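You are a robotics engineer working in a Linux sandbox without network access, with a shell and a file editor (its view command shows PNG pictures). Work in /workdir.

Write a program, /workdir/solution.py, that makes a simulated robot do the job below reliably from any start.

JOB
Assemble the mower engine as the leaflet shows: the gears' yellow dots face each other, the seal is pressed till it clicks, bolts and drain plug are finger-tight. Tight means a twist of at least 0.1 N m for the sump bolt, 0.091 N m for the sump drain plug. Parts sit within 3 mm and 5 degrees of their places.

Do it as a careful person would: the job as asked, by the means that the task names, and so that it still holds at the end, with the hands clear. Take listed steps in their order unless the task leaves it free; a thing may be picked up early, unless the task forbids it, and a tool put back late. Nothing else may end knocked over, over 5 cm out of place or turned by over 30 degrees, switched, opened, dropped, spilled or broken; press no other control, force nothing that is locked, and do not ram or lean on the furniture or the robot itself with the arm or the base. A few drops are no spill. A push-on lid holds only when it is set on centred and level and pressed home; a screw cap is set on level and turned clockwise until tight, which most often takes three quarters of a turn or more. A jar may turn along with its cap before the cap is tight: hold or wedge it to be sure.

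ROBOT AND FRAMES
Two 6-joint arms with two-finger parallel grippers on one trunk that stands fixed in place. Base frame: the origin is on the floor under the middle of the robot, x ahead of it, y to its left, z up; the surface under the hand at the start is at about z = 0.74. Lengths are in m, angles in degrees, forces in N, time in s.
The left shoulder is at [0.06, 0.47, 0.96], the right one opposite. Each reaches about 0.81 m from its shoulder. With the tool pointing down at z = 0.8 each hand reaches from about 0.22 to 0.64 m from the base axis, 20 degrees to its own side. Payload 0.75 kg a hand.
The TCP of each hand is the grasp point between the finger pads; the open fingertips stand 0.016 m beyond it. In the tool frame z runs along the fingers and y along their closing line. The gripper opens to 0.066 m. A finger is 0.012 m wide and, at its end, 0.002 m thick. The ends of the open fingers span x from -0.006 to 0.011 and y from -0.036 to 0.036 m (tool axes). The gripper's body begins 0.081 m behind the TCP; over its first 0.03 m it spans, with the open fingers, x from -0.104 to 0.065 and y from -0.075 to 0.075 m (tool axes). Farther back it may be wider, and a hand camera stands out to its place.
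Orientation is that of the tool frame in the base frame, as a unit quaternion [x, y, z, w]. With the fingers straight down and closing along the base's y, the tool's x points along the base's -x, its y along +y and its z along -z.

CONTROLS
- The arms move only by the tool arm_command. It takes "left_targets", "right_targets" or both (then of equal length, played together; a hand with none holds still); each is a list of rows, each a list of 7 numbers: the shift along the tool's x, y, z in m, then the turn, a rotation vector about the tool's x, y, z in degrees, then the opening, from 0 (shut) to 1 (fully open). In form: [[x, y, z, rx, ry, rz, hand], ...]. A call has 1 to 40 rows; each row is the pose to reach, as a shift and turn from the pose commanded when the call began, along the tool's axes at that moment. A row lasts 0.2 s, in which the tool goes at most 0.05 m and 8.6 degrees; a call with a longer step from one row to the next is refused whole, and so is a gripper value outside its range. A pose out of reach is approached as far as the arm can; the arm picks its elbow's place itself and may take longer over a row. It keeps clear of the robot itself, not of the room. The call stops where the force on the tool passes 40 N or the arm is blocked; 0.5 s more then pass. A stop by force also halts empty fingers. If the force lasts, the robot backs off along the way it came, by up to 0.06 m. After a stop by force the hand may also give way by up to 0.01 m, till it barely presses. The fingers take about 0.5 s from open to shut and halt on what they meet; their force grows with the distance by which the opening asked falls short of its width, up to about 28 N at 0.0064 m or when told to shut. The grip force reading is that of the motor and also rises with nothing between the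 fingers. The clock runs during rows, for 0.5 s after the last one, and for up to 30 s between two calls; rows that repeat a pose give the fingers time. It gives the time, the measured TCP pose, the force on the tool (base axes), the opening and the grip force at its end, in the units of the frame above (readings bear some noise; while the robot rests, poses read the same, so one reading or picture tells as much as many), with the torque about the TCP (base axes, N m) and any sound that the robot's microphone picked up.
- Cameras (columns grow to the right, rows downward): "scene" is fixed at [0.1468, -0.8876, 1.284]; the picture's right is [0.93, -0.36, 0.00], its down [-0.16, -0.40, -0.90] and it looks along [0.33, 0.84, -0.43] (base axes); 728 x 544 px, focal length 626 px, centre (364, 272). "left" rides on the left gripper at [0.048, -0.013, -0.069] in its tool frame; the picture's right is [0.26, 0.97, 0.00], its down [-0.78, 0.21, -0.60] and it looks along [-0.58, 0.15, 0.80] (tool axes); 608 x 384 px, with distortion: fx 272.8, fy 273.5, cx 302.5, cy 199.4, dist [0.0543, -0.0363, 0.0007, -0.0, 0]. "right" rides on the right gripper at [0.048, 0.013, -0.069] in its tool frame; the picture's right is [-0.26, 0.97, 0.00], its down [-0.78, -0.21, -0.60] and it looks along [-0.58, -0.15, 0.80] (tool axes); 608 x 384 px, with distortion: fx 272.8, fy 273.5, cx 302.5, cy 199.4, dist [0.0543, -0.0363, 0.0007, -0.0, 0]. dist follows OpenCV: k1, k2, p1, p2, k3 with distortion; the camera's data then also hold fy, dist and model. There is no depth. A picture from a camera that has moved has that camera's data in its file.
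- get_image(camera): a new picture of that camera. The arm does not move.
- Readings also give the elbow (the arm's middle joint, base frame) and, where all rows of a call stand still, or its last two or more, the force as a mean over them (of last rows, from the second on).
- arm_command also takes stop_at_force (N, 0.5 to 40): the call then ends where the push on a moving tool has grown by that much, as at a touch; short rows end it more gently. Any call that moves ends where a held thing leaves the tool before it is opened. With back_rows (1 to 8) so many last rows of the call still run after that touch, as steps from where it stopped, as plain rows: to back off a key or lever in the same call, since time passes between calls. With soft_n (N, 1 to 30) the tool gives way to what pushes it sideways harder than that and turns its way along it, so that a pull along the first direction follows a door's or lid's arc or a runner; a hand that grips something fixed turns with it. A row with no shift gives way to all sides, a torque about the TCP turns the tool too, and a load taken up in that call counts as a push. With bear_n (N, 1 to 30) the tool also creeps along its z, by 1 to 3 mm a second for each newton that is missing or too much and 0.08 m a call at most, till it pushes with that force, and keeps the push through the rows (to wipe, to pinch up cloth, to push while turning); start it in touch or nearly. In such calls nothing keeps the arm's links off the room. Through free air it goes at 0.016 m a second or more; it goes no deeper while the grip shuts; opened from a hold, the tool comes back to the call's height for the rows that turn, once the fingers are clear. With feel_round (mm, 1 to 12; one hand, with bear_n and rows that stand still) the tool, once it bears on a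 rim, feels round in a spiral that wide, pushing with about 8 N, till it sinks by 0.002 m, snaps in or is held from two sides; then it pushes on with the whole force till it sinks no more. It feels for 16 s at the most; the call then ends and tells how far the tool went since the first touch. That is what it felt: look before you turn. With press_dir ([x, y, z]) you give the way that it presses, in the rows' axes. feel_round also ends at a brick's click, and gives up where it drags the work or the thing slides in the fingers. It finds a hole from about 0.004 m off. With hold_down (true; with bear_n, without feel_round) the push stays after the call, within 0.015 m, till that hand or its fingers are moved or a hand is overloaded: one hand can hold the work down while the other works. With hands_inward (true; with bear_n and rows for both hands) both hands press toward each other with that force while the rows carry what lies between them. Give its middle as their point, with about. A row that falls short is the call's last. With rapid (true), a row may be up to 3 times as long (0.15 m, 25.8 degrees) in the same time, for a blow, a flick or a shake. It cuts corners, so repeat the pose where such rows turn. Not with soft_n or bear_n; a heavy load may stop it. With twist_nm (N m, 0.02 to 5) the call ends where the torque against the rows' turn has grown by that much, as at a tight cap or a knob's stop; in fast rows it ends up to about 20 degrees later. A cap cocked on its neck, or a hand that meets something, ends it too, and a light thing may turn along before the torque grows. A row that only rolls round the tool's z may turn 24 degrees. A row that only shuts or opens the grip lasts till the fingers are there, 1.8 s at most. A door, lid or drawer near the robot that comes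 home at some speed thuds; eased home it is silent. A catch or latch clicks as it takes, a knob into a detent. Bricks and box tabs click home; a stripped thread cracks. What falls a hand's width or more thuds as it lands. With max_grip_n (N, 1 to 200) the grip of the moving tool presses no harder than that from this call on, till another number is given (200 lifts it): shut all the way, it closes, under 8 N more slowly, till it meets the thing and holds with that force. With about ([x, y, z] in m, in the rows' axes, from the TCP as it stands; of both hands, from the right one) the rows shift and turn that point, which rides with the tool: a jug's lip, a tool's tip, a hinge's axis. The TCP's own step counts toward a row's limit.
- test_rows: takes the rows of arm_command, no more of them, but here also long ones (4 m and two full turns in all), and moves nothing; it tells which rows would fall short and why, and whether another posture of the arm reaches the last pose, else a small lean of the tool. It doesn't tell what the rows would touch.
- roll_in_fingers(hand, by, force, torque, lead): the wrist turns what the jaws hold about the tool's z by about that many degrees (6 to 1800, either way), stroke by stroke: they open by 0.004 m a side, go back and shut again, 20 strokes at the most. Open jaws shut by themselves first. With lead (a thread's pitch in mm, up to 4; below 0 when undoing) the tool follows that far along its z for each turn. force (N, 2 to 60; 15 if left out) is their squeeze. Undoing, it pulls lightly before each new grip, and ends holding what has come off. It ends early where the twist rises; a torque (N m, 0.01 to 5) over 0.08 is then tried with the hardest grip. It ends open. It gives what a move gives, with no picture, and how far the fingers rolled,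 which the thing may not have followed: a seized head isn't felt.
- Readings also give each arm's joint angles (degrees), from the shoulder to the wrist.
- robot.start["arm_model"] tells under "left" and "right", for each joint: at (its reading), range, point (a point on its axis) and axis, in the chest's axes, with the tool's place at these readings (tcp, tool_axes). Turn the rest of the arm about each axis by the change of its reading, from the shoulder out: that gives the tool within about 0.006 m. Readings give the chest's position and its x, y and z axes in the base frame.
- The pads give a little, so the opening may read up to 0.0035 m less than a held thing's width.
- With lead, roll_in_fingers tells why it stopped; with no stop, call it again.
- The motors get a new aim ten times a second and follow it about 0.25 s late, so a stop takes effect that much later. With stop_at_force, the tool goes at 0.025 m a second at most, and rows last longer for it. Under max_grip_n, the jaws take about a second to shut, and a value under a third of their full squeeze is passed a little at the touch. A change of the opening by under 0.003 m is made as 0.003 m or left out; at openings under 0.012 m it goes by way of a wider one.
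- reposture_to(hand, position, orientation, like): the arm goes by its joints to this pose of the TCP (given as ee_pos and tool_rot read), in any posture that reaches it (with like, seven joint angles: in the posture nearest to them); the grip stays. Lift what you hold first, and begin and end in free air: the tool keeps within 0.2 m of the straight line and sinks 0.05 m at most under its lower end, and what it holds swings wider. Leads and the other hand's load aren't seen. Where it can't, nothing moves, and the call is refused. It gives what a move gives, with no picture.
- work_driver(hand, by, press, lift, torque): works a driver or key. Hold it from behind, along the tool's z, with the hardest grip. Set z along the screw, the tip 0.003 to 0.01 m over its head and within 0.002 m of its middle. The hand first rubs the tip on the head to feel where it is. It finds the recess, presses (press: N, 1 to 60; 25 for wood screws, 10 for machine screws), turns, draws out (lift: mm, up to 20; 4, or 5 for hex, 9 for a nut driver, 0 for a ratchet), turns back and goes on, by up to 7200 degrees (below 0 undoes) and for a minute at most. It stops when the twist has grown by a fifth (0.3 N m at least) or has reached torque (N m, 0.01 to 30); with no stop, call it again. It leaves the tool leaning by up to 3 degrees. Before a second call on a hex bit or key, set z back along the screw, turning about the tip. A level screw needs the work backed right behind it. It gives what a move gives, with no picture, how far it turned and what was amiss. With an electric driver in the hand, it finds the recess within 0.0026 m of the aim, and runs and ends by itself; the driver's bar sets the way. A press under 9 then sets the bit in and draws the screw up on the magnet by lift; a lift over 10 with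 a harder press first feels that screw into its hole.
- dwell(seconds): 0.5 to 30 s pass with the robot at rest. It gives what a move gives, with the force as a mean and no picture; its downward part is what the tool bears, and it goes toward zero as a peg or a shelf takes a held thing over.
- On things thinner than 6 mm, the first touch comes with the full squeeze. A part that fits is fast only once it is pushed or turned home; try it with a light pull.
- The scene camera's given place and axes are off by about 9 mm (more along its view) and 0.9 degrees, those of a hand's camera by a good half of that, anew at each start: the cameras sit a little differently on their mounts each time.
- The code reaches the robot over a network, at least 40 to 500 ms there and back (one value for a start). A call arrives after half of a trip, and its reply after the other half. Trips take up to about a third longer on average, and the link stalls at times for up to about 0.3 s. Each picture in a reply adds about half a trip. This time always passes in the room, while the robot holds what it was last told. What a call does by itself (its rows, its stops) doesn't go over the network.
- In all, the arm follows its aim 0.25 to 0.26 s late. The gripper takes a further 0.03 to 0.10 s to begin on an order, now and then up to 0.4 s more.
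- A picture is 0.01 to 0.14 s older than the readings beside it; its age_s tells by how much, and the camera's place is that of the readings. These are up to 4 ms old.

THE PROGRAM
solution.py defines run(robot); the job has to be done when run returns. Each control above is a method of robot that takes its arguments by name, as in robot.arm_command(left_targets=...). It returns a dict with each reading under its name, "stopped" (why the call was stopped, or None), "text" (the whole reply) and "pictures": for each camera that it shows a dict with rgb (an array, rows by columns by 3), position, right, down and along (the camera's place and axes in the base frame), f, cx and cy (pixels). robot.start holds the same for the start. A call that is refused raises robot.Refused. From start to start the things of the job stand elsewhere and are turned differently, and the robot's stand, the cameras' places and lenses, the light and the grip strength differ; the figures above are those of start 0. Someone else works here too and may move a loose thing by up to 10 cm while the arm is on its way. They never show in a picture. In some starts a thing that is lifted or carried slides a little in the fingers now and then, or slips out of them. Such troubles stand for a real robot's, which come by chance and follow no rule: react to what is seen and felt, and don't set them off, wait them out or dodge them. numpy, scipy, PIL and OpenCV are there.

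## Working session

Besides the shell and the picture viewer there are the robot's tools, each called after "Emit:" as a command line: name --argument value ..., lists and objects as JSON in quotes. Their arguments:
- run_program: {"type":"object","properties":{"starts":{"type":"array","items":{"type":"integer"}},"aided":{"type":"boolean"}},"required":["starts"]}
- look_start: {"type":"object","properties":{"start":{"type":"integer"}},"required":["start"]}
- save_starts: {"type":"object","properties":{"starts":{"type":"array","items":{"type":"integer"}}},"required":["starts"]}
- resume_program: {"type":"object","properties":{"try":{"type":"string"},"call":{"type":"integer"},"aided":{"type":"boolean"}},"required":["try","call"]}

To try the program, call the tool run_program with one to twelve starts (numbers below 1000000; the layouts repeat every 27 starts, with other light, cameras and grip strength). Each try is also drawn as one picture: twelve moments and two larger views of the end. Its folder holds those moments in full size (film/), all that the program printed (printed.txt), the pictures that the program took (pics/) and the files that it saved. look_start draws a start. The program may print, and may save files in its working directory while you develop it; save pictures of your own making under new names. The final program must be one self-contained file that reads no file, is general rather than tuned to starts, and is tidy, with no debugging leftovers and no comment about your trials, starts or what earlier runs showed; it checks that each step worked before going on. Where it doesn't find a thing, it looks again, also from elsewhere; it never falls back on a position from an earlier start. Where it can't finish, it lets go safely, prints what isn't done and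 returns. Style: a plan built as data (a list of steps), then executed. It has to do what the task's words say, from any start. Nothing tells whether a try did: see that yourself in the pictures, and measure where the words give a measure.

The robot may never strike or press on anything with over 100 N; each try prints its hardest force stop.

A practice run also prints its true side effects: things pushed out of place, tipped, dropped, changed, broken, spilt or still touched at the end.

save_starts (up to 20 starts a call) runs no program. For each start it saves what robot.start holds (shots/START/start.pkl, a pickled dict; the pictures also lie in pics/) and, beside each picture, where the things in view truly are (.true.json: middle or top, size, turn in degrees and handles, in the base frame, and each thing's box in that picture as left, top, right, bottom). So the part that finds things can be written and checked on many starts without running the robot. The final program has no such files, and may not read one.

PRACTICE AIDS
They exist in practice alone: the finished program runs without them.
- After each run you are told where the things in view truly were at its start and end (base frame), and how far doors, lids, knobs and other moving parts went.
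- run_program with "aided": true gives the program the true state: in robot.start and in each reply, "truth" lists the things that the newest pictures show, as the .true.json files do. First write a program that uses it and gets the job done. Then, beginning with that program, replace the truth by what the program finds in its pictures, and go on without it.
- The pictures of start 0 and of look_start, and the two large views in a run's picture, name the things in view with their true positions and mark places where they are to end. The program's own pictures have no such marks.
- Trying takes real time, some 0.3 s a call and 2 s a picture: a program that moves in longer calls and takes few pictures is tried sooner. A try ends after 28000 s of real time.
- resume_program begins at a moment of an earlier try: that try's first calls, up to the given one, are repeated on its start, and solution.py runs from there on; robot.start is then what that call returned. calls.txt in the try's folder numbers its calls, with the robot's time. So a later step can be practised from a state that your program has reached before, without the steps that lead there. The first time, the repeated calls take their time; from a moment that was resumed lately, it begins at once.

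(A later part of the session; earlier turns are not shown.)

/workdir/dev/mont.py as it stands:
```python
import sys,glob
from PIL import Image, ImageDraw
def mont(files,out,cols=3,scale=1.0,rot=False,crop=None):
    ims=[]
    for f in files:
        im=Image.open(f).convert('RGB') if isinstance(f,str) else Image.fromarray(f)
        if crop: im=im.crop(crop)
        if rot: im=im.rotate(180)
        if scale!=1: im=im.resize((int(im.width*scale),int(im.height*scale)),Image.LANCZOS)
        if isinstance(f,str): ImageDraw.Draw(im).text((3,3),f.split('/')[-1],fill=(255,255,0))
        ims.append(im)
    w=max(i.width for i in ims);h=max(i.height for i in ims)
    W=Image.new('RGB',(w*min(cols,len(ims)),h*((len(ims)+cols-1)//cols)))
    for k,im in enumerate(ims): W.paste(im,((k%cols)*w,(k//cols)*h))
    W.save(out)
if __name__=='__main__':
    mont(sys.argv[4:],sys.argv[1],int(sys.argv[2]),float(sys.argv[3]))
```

Emit:
run_program --starts '[2,3,4,5,6,7,8,9,11,12,14,19]' --aided true

```text
start 2: the program ran to its end; ended at 149 s after 75 calls; force stops 0; side effects: none; picture: runs/014_start2/film.png
truly, at the start (base frame, m): timing gear middle [0.366, 0.011, 0.747], turned 128.0 degrees; camshaft middle [0.592, -0.572, 0.778], turned 169.0 degrees; governor gear middle [0.492, -0.551, 0.749], turned 103.0 degrees; governor sleeve middle [0.657, -0.268, 0.749], turned -7.0 degrees; thrust washer middle [0.468, -0.425, 0.741], turned -84.0 degrees; ball bearing middle [0.358, -0.104, 0.746], turned 103.0 degrees; dowel pin middle [0.468, -0.319, 0.75], turned 141.0 degrees; dowel pin middle [0.646, -0.129, 0.75], turned -119.0 degrees; sump gasket middle [0.457, 0.203, 0.755], turned -91.0 degrees; sump cover middle [0.669, 0.211, 0.76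], turned -73.0 degrees; drive pulley middle [0.403, -0.397, 0.751], turned 83.0 degrees; oil seal middle [0.4, -0.237, 0.744], turned -160.0 degrees; sump drain plug middle [0.379, -0.297, 0.75], turned 109.0 degrees; sump bolt middle [0.71, -0.402, 0.746], turned -1.0 degrees; sump bolt middle [0.363, -0.495, 0.746], turned 129.0 degrees; sump bolt middle [0.511, -0.204, 0.747], turned 164.0 degrees
truly, at the end (base frame, m): timing gear middle [0.366, 0.011, 0.747], turned 128.0 degrees; camshaft middle [0.592, -0.572, 0.778], turned 169.0 degrees; governor gear middle [0.492, -0.551, 0.749], turned 103.0 degrees; governor sleeve middle [0.657, -0.268, 0.749], turned -7.0 degrees; thrust washer middle [0.468, -0.425, 0.741], turned -84.0 degrees; ball bearing middle [0.358, -0.104, 0.746], turned 103.0 degrees; dowel pin middle [0.468, -0.319, 0.75], turned 141.0 degrees; dowel pin middle [0.646, -0.129, 0.75], turned -119.0 degrees; sump gasket middle [0.457, 0.203, 0.755], turned -91.0 degrees; sump cover middle [0.669, 0.211, 0.76], turned -73.0 degrees; drive pulley middle [0.403, -0.397, 0.751], turned 83.0 degrees; oil seal middle [0.4, -0.237, 0.744], turned -160.0 degrees; sump drain plug middle [0.379, -0.297, 0.75], turned 109.0 degrees; sump bolt middle [0.71, -0.402, 0.746], turned -1.0 degrees; sump bolt middle [0.363, -0.495, 0.746], turned 129.0 degrees; sump bolt middle [0.511, -0.204, 0.747], turned 164.0 degrees

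start 3: the program ran to its end; ended at 161 s after 75 calls; force stops 0; side effects: none; picture: runs/014_start3/film.png
truly, at the start (base frame, m): timing gear middle [0.431, -0.2, 0.747], turned -153.0 degrees; camshaft middle [0.643, -0.378, 0.778], turned 62.0 degrees; governor gear middle [0.609, -0.122, 0.749], turned 91.0 degrees; governor sleeve middle [0.516, -0.434, 0.749], turned 118.0 degrees; thrust washer middle [0.43, -0.125, 0.741], turned -10.0 degrees; ball bearing middle [0.534, 0.173, 0.746], turned -38.0 degrees; dowel pin middle [0.559, -0.444, 0.75], turned 126.0 degrees; dowel pin middle [0.401, -0.267, 0.75], turned -92.0 degrees; sump gasket middle [0.377, 0.305, 0.755], turned -84.0 degrees; sump cover middle [0.664, 0.33, 0.76], turned -114.0 degrees; drive pulley middle [0.327, -0.439, 0.751], turned 175.0 degrees; oil seal middle [0.317, -0.353, 0.744], turned -114.0 degrees; sump drain plug middle [0.337, -0.234, 0.75], turned 18.0 degrees; sump bolt middle [0.427, -0.329, 0.746], turned -43.0 degrees; sump bolt middle [0.452, 0.155, 0.746], turned -86.0 degrees; sump bolt middle [0.357, -0.162, 0.747], turned -169.0 degrees
truly, at the end (base frame, m): timing gear middle [0.431, -0.2, 0.747], turned -153.0 degrees; camshaft middle [0.643, -0.378, 0.778], turned 62.0 degrees; governor gear middle [0.609, -0.122, 0.749], turned 91.0 degrees; governor sleeve middle [0.516, -0.434, 0.749], turned 118.0 degrees; thrust washer middle [0.43, -0.125, 0.741], turned -10.0 degrees; ball bearing middle [0.534, 0.173, 0.746], turned -38.0 degrees; dowel pin middle [0.559, -0.444, 0.75], turned 126.0 degrees; dowel pin middle [0.401, -0.267, 0.75], turned -92.0 degrees; sump gasket middle [0.377, 0.305, 0.755], turned -84.0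 degrees; sump cover middle [0.664, 0.33, 0.76], turned -114.0 degrees; drive pulley middle [0.327, -0.439, 0.751], turned 175.0 degrees; oil seal middle [0.317, -0.353, 0.744], turned -114.0 degrees; sump drain plug middle [0.337, -0.234, 0.75], turned 18.0 degrees; sump bolt middle [0.427, -0.329, 0.746], turned -43.0 degrees; sump bolt middle [0.452, 0.155, 0.746], turned -86.0 degrees; sump bolt middle [0.357, -0.162, 0.747], turned -169.0 degrees

start 4: the program ran to its end; ended at 149 s after 75 calls; force stops 0; side effects: none; picture: runs/014_start4/film.png
truly, at the start (base frame, m): timing gear middle [0.26, -0.108, 0.747], turned 165.0 degrees; camshaft middle [0.522, -0.57, 0.778], turned 16.0 degrees; governor gear middle [0.314, -0.467, 0.749], turned 124.0 degrees; governor sleeve middle [0.291, -0.554, 0.749], turned 112.0 degrees; thrust washer middle [0.389, -0.548, 0.741], turned 93.0 degrees; ball bearing middle [0.345, -0.343, 0.746], turned -87.0 degrees; dowel pin middle [0.264, -0.176, 0.75], turned 145.0 degrees; dowel pin middle [0.262, -0.252, 0.75], turned 12.0 degrees; sump gasket middle [0.339, 0.195, 0.755], turned -99.0 degrees; sump cover middle [0.558, 0.199, 0.76], turned -98.0 degrees; drive pulley middle [0.38, -0.256, 0.751], turned 173.0 degrees; oil seal middle [0.302, -0.233, 0.744], turned 6.0 degrees; sump drain plug middle [0.54, -0.153, 0.75], turned -6.0 degrees; sump bolt middle [0.46, 0.04, 0.746], turned 87.0 degrees; sump bolt middle [0.415, -0.332, 0.746], turned 117.0 degrees; sump bolt middle [0.594, -0.446, 0.747], turned -59.0 degrees
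truly, at the end (base frame, m): timing gear middle [0.26, -0.108, 0.747], turned 165.0 degrees; camshaft middle [0.522, -0.57, 0.778], turned 16.0 degrees; governor gear middle [0.314, -0.467, 0.749], turned 124.0 degrees; governor sleeve middle [0.291, -0.554, 0.749], turned 112.0 degrees; thrust washer middle [0.389, -0.548, 0.741], turned 93.0 degrees; ball bearing middle [0.345, -0.343, 0.746], turned -87.0 degrees; dowel pin middle [0.264, -0.176, 0.75], turned 145.0 degrees; dowel pin middle [0.262, -0.252, 0.75], turned 12.0 degrees; sump gasket middle [0.339, 0.195, 0.755], turned -99.0 degrees; sump cover middle [0.558, 0.199, 0.76], turned -98.0 degrees; drive pulley middle [0.38, -0.256, 0.751], turned 173.0 degrees; oil seal middle [0.302, -0.233, 0.744], turned 6.0 degrees; sump drain plug middle [0.54, -0.153, 0.75], turned -6.0 degrees; sump bolt middle [0.46, 0.04, 0.746], turned 87.0 degrees; sump bolt middle [0.415, -0.332, 0.746], turned 117.0 degrees; sump bolt middle [0.594, -0.446, 0.747], turned -59.0 degrees

start 5: the program ran to its end; ended at 147 s after 75 calls; force stops 0; side effects: none; picture: runs/014_start5/film.png
truly, at the start (base frame, m): timing gear middle [0.601, -0.142, 0.747], turned 157.0 degrees; camshaft middle [0.554, -0.473, 0.778], turned -76.0 degrees; governor gear middle [0.366, -0.385, 0.749], turned 124.0 degrees; governor sleeve middle [0.312, -0.197, 0.749], turned 48.0 degrees; thrust washer middle [0.361, -0.204, 0.741], turned -53.0 degrees; ball bearing middle [0.326, -0.277, 0.746], turned -65.0 degrees; dowel pin middle [0.531, -0.162, 0.75], turned -13.0 degrees; dowel pin middle [0.451, -0.397, 0.754], turned 94.0 degrees; sump gasket middle [0.414, 0.235, 0.755], turned -125.0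 degrees; sump cover middle [0.678, 0.283, 0.76], turned 149.0 degrees; drive pulley middle [0.453, -0.511, 0.751], turned -22.0 degrees; oil seal middle [0.674, -0.373, 0.744], turned 150.0 degrees; sump drain plug middle [0.654, -0.406, 0.75], turned 56.0 degrees; sump bolt middle [0.345, -0.137, 0.746], turned 154.0 degrees; sump bolt middle [0.316, 0.055, 0.747], turned -68.0 degrees; sump bolt middle [0.442, -0.22, 0.747], turned -92.0 degrees
truly, at the end (base frame, m): timing gear middle [0.601, -0.142, 0.747], turned 157.0 degrees; camshaft middle [0.554, -0.473, 0.778], turned -76.0 degrees; governor gear middle [0.366, -0.385, 0.749], turned 124.0 degrees; governor sleeve middle [0.312, -0.197, 0.749], turned 48.0 degrees; thrust washer middle [0.361, -0.204, 0.741], turned -53.0 degrees; ball bearing middle [0.326, -0.277, 0.746], turned -65.0 degrees; dowel pin middle [0.531, -0.162, 0.75], turned -13.0 degrees; dowel pin middle [0.451, -0.397, 0.754], turned 94.0 degrees; sump gasket middle [0.414, 0.235, 0.755], turned -125.0 degrees; sump cover middle [0.678, 0.283, 0.76], turned 149.0 degrees; drive pulley middle [0.453, -0.511, 0.751], turned -22.0 degrees; oil seal middle [0.674, -0.373, 0.744], turned 150.0 degrees; sump drain plug middle [0.654, -0.406, 0.75], turned 56.0 degrees; sump bolt middle [0.345, -0.137, 0.746], turned 154.0 degrees; sump bolt middle [0.316, 0.055, 0.747], turned -68.0 degrees; sump bolt middle [0.442, -0.22, 0.747], turned -92.0 degrees

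start 6: the program ran to its end; ended at 175 s after 75 calls; force stops 0; side effects: none; picture: runs/014_start6/film.png
truly, at the start (base frame, m): timing gear middle [0.278, -0.077, 0.747], turned 128.0 degrees; camshaft middle [0.482, -0.058, 0.778], turned 109.0 degrees; governor gear middle [0.384, -0.101, 0.749], turned -48.0 degrees; governor sleeve middle [0.339, -0.381, 0.749], turned 82.0 degrees; thrust washer middle [0.352, -0.274, 0.741], turned 156.0 degrees; ball bearing middle [0.264, 0.163, 0.746], turned -12.0 degrees; dowel pin middle [0.531, -0.411, 0.75], turned -6.0 degrees; dowel pin middle [0.573, -0.027, 0.75], turned 175.0 degrees; sump gasket middle [0.377, 0.357, 0.755], turned -62.0 degrees; sump cover middle [0.604, 0.337, 0.76], turned -173.0 degrees; drive pulley middle [0.29, -0.349, 0.751], turned 88.0 degrees; oil seal middle [0.703, -0.325, 0.744], turned 109.0 degrees; sump drain plug middle [0.48, -0.41, 0.75], turned 68.0 degrees; sump bolt middle [0.359, -0.421, 0.746], turned -147.0 degrees; sump bolt middle [0.485, -0.364, 0.746], turned -140.0 degrees; sump bolt middle [0.263, -0.151, 0.747], turned -120.0 degrees
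truly, at the end (base frame, m): timing gear middle [0.278, -0.077, 0.747], turned 128.0 degrees; camshaft middle [0.482, -0.058, 0.778], turned 109.0 degrees; governor gear middle [0.384, -0.101, 0.749], turned -48.0 degrees; governor sleeve middle [0.339, -0.381, 0.749], turned 82.0 degrees; thrust washer middle [0.352, -0.274, 0.741], turned 156.0 degrees; ball bearing middle [0.264, 0.163, 0.746], turned -12.0 degrees; dowel pin middle [0.531, -0.411, 0.75], turned -6.0 degrees; dowel pin middle [0.573, -0.027, 0.75], turned 175.0 degrees; sump gasket middle [0.377, 0.357, 0.755], turned -62.0 degrees; sump cover middle [0.604, 0.337, 0.76], turned -173.0 degrees; drive pulley middle [0.29, -0.349, 0.751], turned 88.0 degrees; oil seal middle [0.703, -0.325, 0.744], turned 109.0 degrees; sump drain plug middle [0.48, -0.41, 0.75], turned 68.0 degrees; sump bolt middle [0.359, -0.421, 0.746], turned -147.0 degrees; sump bolt middle [0.485, -0.364, 0.746], turned -140.0 degrees; sump bolt middle [0.263, -0.151, 0.747], turned -120.0 degrees

start 7: the program ran to its end; ended at 167 s after 75 calls; force stops 0; side effects: none; picture: runs/014_start7/film.png
truly, at the start (base frame, m): timing gear middle [0.618, -0.174, 0.747], turned -110.0 degrees; camshaft middle [0.564, -0.33, 0.778], turned 91.0 degrees; governor gear middle [0.322, -0.185, 0.749], turned -92.0 degrees; governor sleeve middle [0.431, -0.394, 0.749], turned -49.0 degrees; thrust washer middle [0.392, -0.131, 0.741], turned 80.0 degrees; ball bearing middle [0.314, 0.038, 0.746], turned -105.0 degrees; dowel pin middle [0.539, -0.408, 0.75], turned 111.0 degrees; dowel pin middle [0.357, -0.267, 0.75], turned -9.0 degrees; sump gasket middle [0.398, 0.311, 0.755], turned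 -93.0 degrees; sump cover middle [0.618, 0.372, 0.76], turned 98.0 degrees; drive pulley middle [0.318, -0.384, 0.751], turned 15.0 degrees; oil seal middle [0.422, -0.201, 0.744], turned 137.0 degrees; sump drain plug middle [0.309, -0.024, 0.75], turned 34.0 degrees; sump bolt middle [0.618, -0.025, 0.747], turned 128.0 degrees; sump bolt middle [0.645, -0.261, 0.747], turned -136.0 degrees; sump bolt middle [0.561, -0.033, 0.747], turned -131.0 degrees
truly, at the end (base frame, m): timing gear middle [0.618, -0.174, 0.747], turned -110.0 degrees; camshaft middle [0.564, -0.33, 0.778], turned 91.0 degrees; governor gear middle [0.322, -0.185, 0.749], turned -92.0 degrees; governor sleeve middle [0.431, -0.394, 0.749], turned -49.0 degrees; thrust washer middle [0.392, -0.131, 0.741], turned 80.0 degrees; ball bearing middle [0.314, 0.038, 0.746], turned -105.0 degrees; dowel pin middle [0.539, -0.408, 0.75], turned 111.0 degrees; dowel pin middle [0.357, -0.267, 0.75], turned -9.0 degrees; sump gasket middle [0.398, 0.311, 0.755], turned -93.0 degrees; sump cover middle [0.618, 0.372, 0.76], turned 98.0 degrees; drive pulley middle [0.318, -0.384, 0.751], turned 15.0 degrees; oil seal middle [0.422, -0.201, 0.744], turned 137.0 degrees; sump drain plug middle [0.309, -0.024, 0.75], turned 34.0 degrees; sump bolt middle [0.618, -0.025, 0.747], turned 128.0 degrees; sump bolt middle [0.645, -0.261, 0.747], turned -136.0 degrees; sump bolt middle [0.561, -0.033, 0.747], turned -131.0 degrees

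start 8: the program ran to its end; ended at 157 s after 75 calls; force stops 0; side effects: none; picture: runs/014_start8/film.png
truly, at the start (base frame, m): timing gear middle [0.502, -0.3, 0.747], turned -29.0 degrees; camshaft middle [0.606, 0.061, 0.778], turned 91.0 degrees; governor gear middle [0.325, 0.194, 0.749], turned 80.0 degrees; governor sleeve middle [0.432, -0.123, 0.749], turned 92.0 degrees; thrust washer middle [0.355, -0.007, 0.741], turned -42.0 degrees; ball bearing middle [0.446, -0.048, 0.746], turned 5.0 degrees; dowel pin middle [0.362, -0.124, 0.75], turned 36.0 degrees; dowel pin middle [0.317, 0.076, 0.75], turned 60.0 degrees; sump gasket middle [0.425, 0.47, 0.755], turned -94.0 degrees; sump cover middle [0.67, 0.49, 0.76], turned 131.0 degrees; drive pulley middle [0.327, -0.307, 0.751], turned -166.0 degrees; oil seal middle [0.353, 0.026, 0.745], turned -2.0 degrees; sump drain plug middle [0.354, -0.178, 0.75], turned 174.0 degrees; sump bolt middle [0.426, 0.038, 0.747], turned -27.0 degrees; sump bolt middle [0.615, 0.225, 0.747], turned 92.0 degrees; sump bolt middle [0.308, -0.151, 0.747], turned 95.0 degrees
truly, at the end (base frame, m): timing gear middle [0.502, -0.3, 0.747], turned -29.0 degrees; camshaft middle [0.606, 0.061, 0.778], turned 91.0 degrees; governor gear middle [0.325, 0.194, 0.749], turned 80.0 degrees; governor sleeve middle [0.432, -0.123, 0.749], turned 92.0 degrees; thrust washer middle [0.355, -0.007, 0.741], turned -42.0 degrees; ball bearing middle [0.446, -0.048, 0.746], turned 5.0 degrees; dowel pin middle [0.362, -0.124, 0.75], turned 36.0 degrees; dowel pin middle [0.317, 0.076, 0.75], turned 60.0 degrees; sump gasket middle [0.425, 0.47, 0.755], turned -94.0 degrees; sump cover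 middle [0.67, 0.49, 0.76], turned 131.0 degrees; drive pulley middle [0.327, -0.307, 0.751], turned -166.0 degrees; oil seal middle [0.353, 0.026, 0.745], turned -2.0 degrees; sump drain plug middle [0.354, -0.178, 0.75], turned 174.0 degrees; sump bolt middle [0.426, 0.038, 0.747], turned -27.0 degrees; sump bolt middle [0.615, 0.225, 0.747], turned 92.0 degrees; sump bolt middle [0.308, -0.151, 0.747], turned 95.0 degrees

start 9: the program ran to its end; ended at 151 s after 75 calls; force stops 0; side effects: none; picture: runs/014_start9/film.png
truly, at the start (base frame, m): timing gear middle [0.318, -0.11, 0.747], turned -114.0 degrees; camshaft middle [0.551, -0.264, 0.769], turned -72.0 degrees; governor gear middle [0.324, -0.218, 0.749], turned -23.0 degrees; governor sleeve middle [0.276, -0.367, 0.749], turned 100.0 degrees; thrust washer middle [0.441, -0.351, 0.741], turned 64.0 degrees; ball bearing middle [0.264, 0.228, 0.746], turned -122.0 degrees; dowel pin middle [0.42, -0.173, 0.75], turned -155.0 degrees; dowel pin middle [0.531, 0.019, 0.75], turned 159.0 degrees; sump gasket middle [0.348, 0.392, 0.755], turned -94.0 degrees; sump cover middle [0.623, 0.433, 0.76], turned 145.0 degrees; drive pulley middle [0.277, -0.305, 0.751], turned 172.0 degrees; oil seal middle [0.342, -0.353, 0.744], turned -94.0 degrees; sump drain plug middle [0.373, -0.15, 0.75], turned -161.0 degrees; sump bolt middle [0.555, 0.068, 0.747], turned -37.0 degrees; sump bolt middle [0.567, -0.146, 0.747], turned -119.0 degrees; sump bolt middle [0.267, -0.038, 0.747], turned 171.0 degrees
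truly, at the end (base frame, m): timing gear middle [0.318, -0.11, 0.747], turned -114.0 degrees; camshaft middle [0.551, -0.264, 0.769], turned -72.0 degrees; governor gear middle [0.324, -0.218, 0.749], turned -23.0 degrees; thrust washer middle [0.441, -0.351, 0.741], turned 64.0 degrees; ball bearing middle [0.264, 0.228, 0.746], turned -122.0 degrees; dowel pin middle [0.42, -0.173, 0.75], turned -155.0 degrees; dowel pin middle [0.531, 0.019, 0.75], turned 159.0 degrees; sump gasket middle [0.348, 0.392, 0.755], turned -94.0 degrees; sump cover middle [0.623, 0.433, 0.76], turned 145.0 degrees; drive pulley middle [0.277, -0.305, 0.751], turned 172.0 degrees; oil seal middle [0.342, -0.353, 0.744], turned -94.0 degrees; sump drain plug middle [0.373, -0.15, 0.75], turned -161.0 degrees; sump bolt middle [0.555, 0.068, 0.747], turned -37.0 degrees; sump bolt middle [0.567, -0.146, 0.747], turned -119.0 degrees; sump bolt middle [0.267, -0.038, 0.747], turned 171.0 degrees; sump bolt middle [0.374, -0.048, 0.747], turned -20.0 degrees

start 11: the program ran to its end; ended at 170 s after 75 calls; force stops 0; side effects: none; picture: runs/014_start11/film.png
truly, at the start (base frame, m): timing gear middle [0.311, 0.13, 0.747], turned -68.0 degrees; camshaft middle [0.583, 0.076, 0.778], turned 155.0 degrees; governor gear middle [0.367, -0.202, 0.749], turned 39.0 degrees; governor sleeve middle [0.727, -0.228, 0.749], turned -6.0 degrees; thrust washer middle [0.438, -0.04, 0.753], turned -51.0 degrees; ball bearing middle [0.433, -0.035, 0.746], turned -90.0 degrees; dowel pin middle [0.491, 0.028, 0.75], turned 140.0 degrees; dowel pin middle [0.397, 0.029, 0.75], turned 97.0 degrees; sump gasket middle [0.401, 0.445, 0.755], turned -124.0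 degrees; sump cover middle [0.667, 0.471, 0.76], turned 136.0 degrees; drive pulley middle [0.37, -0.023, 0.751], turned 1.0 degrees; oil seal middle [0.346, -0.093, 0.744], turned -24.0 degrees; sump drain plug middle [0.622, -0.157, 0.75], turned -25.0 degrees; sump bolt middle [0.632, -0.029, 0.747], turned 27.0 degrees; sump bolt middle [0.412, -0.111, 0.746], turned -147.0 degrees; sump bolt middle [0.302, 0.023, 0.747], turned 21.0 degrees
truly, at the end (base frame, m): timing gear middle [0.311, 0.13, 0.747], turned -68.0 degrees; camshaft middle [0.583, 0.076, 0.778], turned 155.0 degrees; governor gear middle [0.367, -0.202, 0.749], turned 39.0 degrees; governor sleeve middle [0.727, -0.228, 0.749], turned -6.0 degrees; thrust washer middle [0.438, -0.04, 0.753], turned -51.0 degrees; ball bearing middle [0.433, -0.035, 0.746], turned -90.0 degrees; dowel pin middle [0.491, 0.028, 0.75], turned 140.0 degrees; dowel pin middle [0.397, 0.029, 0.75], turned 97.0 degrees; sump gasket middle [0.401, 0.445, 0.755], turned -124.0 degrees; sump cover middle [0.667, 0.471, 0.76], turned 136.0 degrees; drive pulley middle [0.37, -0.023, 0.751], turned 1.0 degrees; oil seal middle [0.346, -0.093, 0.744], turned -24.0 degrees; sump drain plug middle [0.622, -0.157, 0.75], turned -25.0 degrees; sump bolt middle [0.632, -0.029, 0.747], turned 27.0 degrees; sump bolt middle [0.412, -0.111, 0.746], turned -147.0 degrees; sump bolt middle [0.302, 0.023, 0.747], turned 21.0 degrees

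start 12: the program ran to its end; ended at 156 s after 75 calls; force stops 0; side effects: none; picture: runs/014_start12/film.png
truly, at the start (base frame, m): timing gear middle [0.315, 0.076, 0.747], turned -104.0 degrees; camshaft middle [0.451, -0.193, 0.769], turned 39.0 degrees; governor gear middle [0.592, -0.532, 0.749], turned 99.0 degrees; governor sleeve middle [0.362, -0.273, 0.749], turned -64.0 degrees; thrust washer middle [0.34, -0.193, 0.741], turned 47.0 degrees; ball bearing middle [0.619, -0.267, 0.746], turned -174.0 degrees; dowel pin middle [0.313, -0.14, 0.75], turned -167.0 degrees; dowel pin middle [0.664, -0.342, 0.75], turned -42.0 degrees; sump gasket middle [0.46, 0.202, 0.755], turned -75.0 degrees; sump cover middle [0.685, 0.273, 0.76], turned -79.0 degrees; drive pulley middle [0.322, -0.38, 0.751], turned -141.0 degrees; oil seal middle [0.309, -0.054, 0.744], turned 150.0 degrees; sump drain plug middle [0.619, -0.143, 0.75], turned 101.0 degrees; sump bolt middle [0.602, -0.333, 0.746], turned 17.0 degrees; sump bolt middle [0.671, -0.399, 0.747], turned 60.0 degrees; sump bolt middle [0.406, -0.315, 0.747], turned 87.0 degrees
truly, at the end (base frame, m): timing gear middle [0.315, 0.076, 0.747], turned -104.0 degrees; camshaft middle [0.451, -0.193, 0.769], turned 39.0 degrees; governor gear middle [0.592, -0.532, 0.749], turned 99.0 degrees; governor sleeve middle [0.362, -0.273, 0.749], turned -64.0 degrees; thrust washer middle [0.34, -0.193, 0.741], turned 47.0 degrees; ball bearing middle [0.619, -0.267, 0.746], turned -174.0 degrees; dowel pin middle [0.313, -0.14, 0.75], turned -167.0 degrees; dowel pin middle [0.664, -0.342, 0.75], turned -42.0 degrees; sump gasket middle [0.46, 0.202, 0.755], turned -75.0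 degrees; sump cover middle [0.685, 0.273, 0.76], turned -79.0 degrees; drive pulley middle [0.322, -0.38, 0.751], turned -141.0 degrees; oil seal middle [0.309, -0.054, 0.744], turned 150.0 degrees; sump drain plug middle [0.619, -0.143, 0.75], turned 101.0 degrees; sump bolt middle [0.602, -0.333, 0.746], turned 17.0 degrees; sump bolt middle [0.671, -0.399, 0.747], turned 60.0 degrees; sump bolt middle [0.406, -0.315, 0.747], turned 87.0 degrees

start 14: the program ran to its end; ended at 162 s after 75 calls; force stops 0; side effects: none; picture: runs/014_start14/film.png
truly, at the start (base frame, m): timing gear middle [0.354, -0.015, 0.747], turned -43.0 degrees; camshaft middle [0.529, -0.21, 0.783], turned -39.0 degrees; governor gear middle [0.608, 0.105, 0.749], turned -157.0 degrees; governor sleeve middle [0.301, -0.005, 0.749], turned -30.0 degrees; thrust washer middle [0.442, -0.018, 0.741], turned 10.0 degrees; ball bearing middle [0.41, -0.132, 0.746], turned 139.0 degrees; dowel pin middle [0.302, -0.243, 0.75], turned 70.0 degrees; dowel pin middle [0.337, -0.235, 0.75], turned -74.0 degrees; sump gasket middle [0.38, 0.432, 0.755], turned -102.0 degrees; sump cover middle [0.659, 0.446, 0.76], turned -140.0 degrees; drive pulley middle [0.413, -0.302, 0.751], turned 114.0 degrees; oil seal middle [0.615, -0.096, 0.744], turned 142.0 degrees; sump drain plug middle [0.3, -0.163, 0.75], turned -99.0 degrees; sump bolt middle [0.678, -0.284, 0.746], turned -75.0 degrees; sump bolt middle [0.367, -0.194, 0.746], turned -70.0 degrees; sump bolt middle [0.297, -0.078, 0.747], turned -80.0 degrees
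truly, at the end (base frame, m): timing gear middle [0.354, -0.015, 0.747], turned -43.0 degrees; camshaft middle [0.529, -0.21, 0.783], turned -39.0 degrees; governor gear middle [0.608, 0.105, 0.749], turned -157.0 degrees; governor sleeve middle [0.301, -0.005, 0.749], turned -30.0 degrees; thrust washer middle [0.442, -0.018, 0.741], turned 10.0 degrees; ball bearing middle [0.41, -0.132, 0.746], turned 139.0 degrees; dowel pin middle [0.302, -0.243, 0.75], turned 70.0 degrees; dowel pin middle [0.337, -0.235, 0.75], turned -74.0 degrees; sump gasket middle [0.38, 0.432, 0.755], turned -102.0 degrees; sump cover middle [0.659, 0.446, 0.76], turned -140.0 degrees; drive pulley middle [0.413, -0.302, 0.751], turned 114.0 degrees; oil seal middle [0.615, -0.096, 0.744], turned 142.0 degrees; sump drain plug middle [0.3, -0.163, 0.75], turned -99.0 degrees; sump bolt middle [0.678, -0.284, 0.746], turned -75.0 degrees; sump bolt middle [0.367, -0.194, 0.746], turned -70.0 degrees; sump bolt middle [0.297, -0.078, 0.747], turned -80.0 degrees

start 19: the program ran to its end; ended at 190 s after 75 calls; force stops 0; side effects: none; picture: runs/014_start19/film.png
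truly, at the start (base frame, m): timing gear middle [0.618, -0.257, 0.747], turned 175.0 degrees; camshaft middle [0.716, -0.349, 0.778], turned -129.0 degrees; governor gear middle [0.411, -0.219, 0.749], turned 62.0 degrees; governor sleeve middle [0.322, -0.151, 0.749], turned 139.0 degrees; thrust washer middle [0.408, -0.112, 0.753], turned -151.0 degrees; ball bearing middle [0.409, -0.119, 0.746], turned -88.0 degrees; dowel pin middle [0.586, -0.149, 0.75], turned -93.0 degrees; dowel pin middle [0.381, -0.053, 0.75], turned -140.0 degrees; sump gasket middle [0.393, 0.276, 0.755], turned -88.0 degrees; sump cover middle [0.613, 0.363, 0.76], turned 163.0 degrees; drive pulley middle [0.362, -0.36, 0.751], turned 66.0 degrees; oil seal middle [0.296, -0.033, 0.744], turned 105.0 degrees; sump bolt middle [0.294, -0.271, 0.746], turned 87.0 degrees; sump bolt middle [0.501, -0.089, 0.746], turned -62.0 degrees; sump bolt middle [0.426, -0.282, 0.747], turned 24.0 degrees; sump bolt middle [0.608, -0.034, 0.747], turned 122.0 degrees
truly, at the end (base frame, m): timing gear middle [0.618, -0.257, 0.747], turned 175.0 degrees; camshaft middle [0.716, -0.349, 0.778], turned -129.0 degrees; governor gear middle [0.411, -0.219, 0.749], turned 62.0 degrees; governor sleeve middle [0.322, -0.151, 0.749], turned 139.0 degrees; thrust washer middle [0.408, -0.112, 0.753], turned -151.0 degrees; ball bearing middle [0.409, -0.119, 0.746], turned -88.0 degrees; dowel pin middle [0.586, -0.149, 0.75], turned -93.0 degrees; dowel pin middle [0.381, -0.053, 0.75], turned -140.0 degrees; sump gasket middle [0.393, 0.276, 0.755], turned -88.0 degrees; sump cover middle [0.613, 0.363, 0.76], turned 163.0 degrees; drive pulley middle [0.362, -0.36, 0.751], turned 66.0 degrees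; oil seal middle [0.296, -0.033, 0.744], turned 105.0 degrees; sump drain plug middle [0.555, -0.073, 0.75], turned -154.0 degrees; sump bolt middle [0.294, -0.271, 0.746], turned 87.0 degrees; sump bolt middle [0.501, -0.089, 0.746], turned -62.0 degrees; sump bolt middle [0.426, -0.282, 0.747], turned 24.0 degrees
```

```bash
cd /workdir; export OMP_NUM_THREADS=1 OPENBLAS_NUM_THREADS=1; python dev/cal_runs.py runs/014_start{2,3,4,5,6,7} & python dev/cal_runs.py runs/014_start{8,9,11,12,14,19}; wait
python - <<'E'
import sys;sys.path.insert(0,'/workdir/dev')
from mont import mont
import numpy as np
from PIL import Image
ims=[]
for s in (5,8,9,11,12,19):
    a=np.array(Image.open(f'/workdir/data/m{s}.png'))[80:,330:] if s in (5,12,19) else np.array(Image.open(f'/workdir/data/m{s}.png'))[80:,130:1200]
    ims.append((255*(a/255)**.75).astype(np.uint8))
mont(ims,'/workdir/v/a.png',2,.88)
E
```

```text
8 res 0.11 t 11 [ 1.19 -0.04 -0.33]0.01 | [-0.64  0.32 -0.67]0.11
9 res 0.09 t 9 [-0.36 -0.71 -0.85]0.03 | [ 0.9  -0.02 -0.37]0.00
11 res 0.13 t 9 [-0.58 -0.19 -0.51]0.02 | [ 0.42 -0.63 -0.74]-0.19
12 res 0.13 t 10 [ 0.34 -0.4  -0.49]-0.03 | [ 0.25  0.87 -0.35]-0.22
14 res 0.10 t 10 [ 1.26  0.13 -1.39]-0.23 | [-0.67  0.56 -0.83]-0.13
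19 res 0.11 t 10 [ 0.18 -0.84 -0.17]0.21 | [ 0.62  0.62 -0.75]0.13
2 res 0.10 t 10 [-0.09  0.69 -0.47]0.16 | [ 0.06 -0.51 -0.24]-0.22
3 res 0.11 t 10 [ 0.73  0.24 -0.76]-0.16 | [-0.65  0.09 -0.16]0.19
4 res 0.12 t 10 [ 0.83  0.44 -0.48]-0.22 | [-0.6   0.34 -0.47]-0.27
5 res 0.10 t 10 [ 0.53  0.6  -0.95]-0.01 | [-0.82 -0.61 -0.95]-0.29
6 res 0.10 t 10 [ 0.33  0.27 -0.63]0.18 | [-1.08  0.25 -0.11]-0.21
7 res 0.09 t 10 [-1.02 -0.02 -0.02]-0.24 | [ 0.59 -0.84 -0.53]-0.15
```

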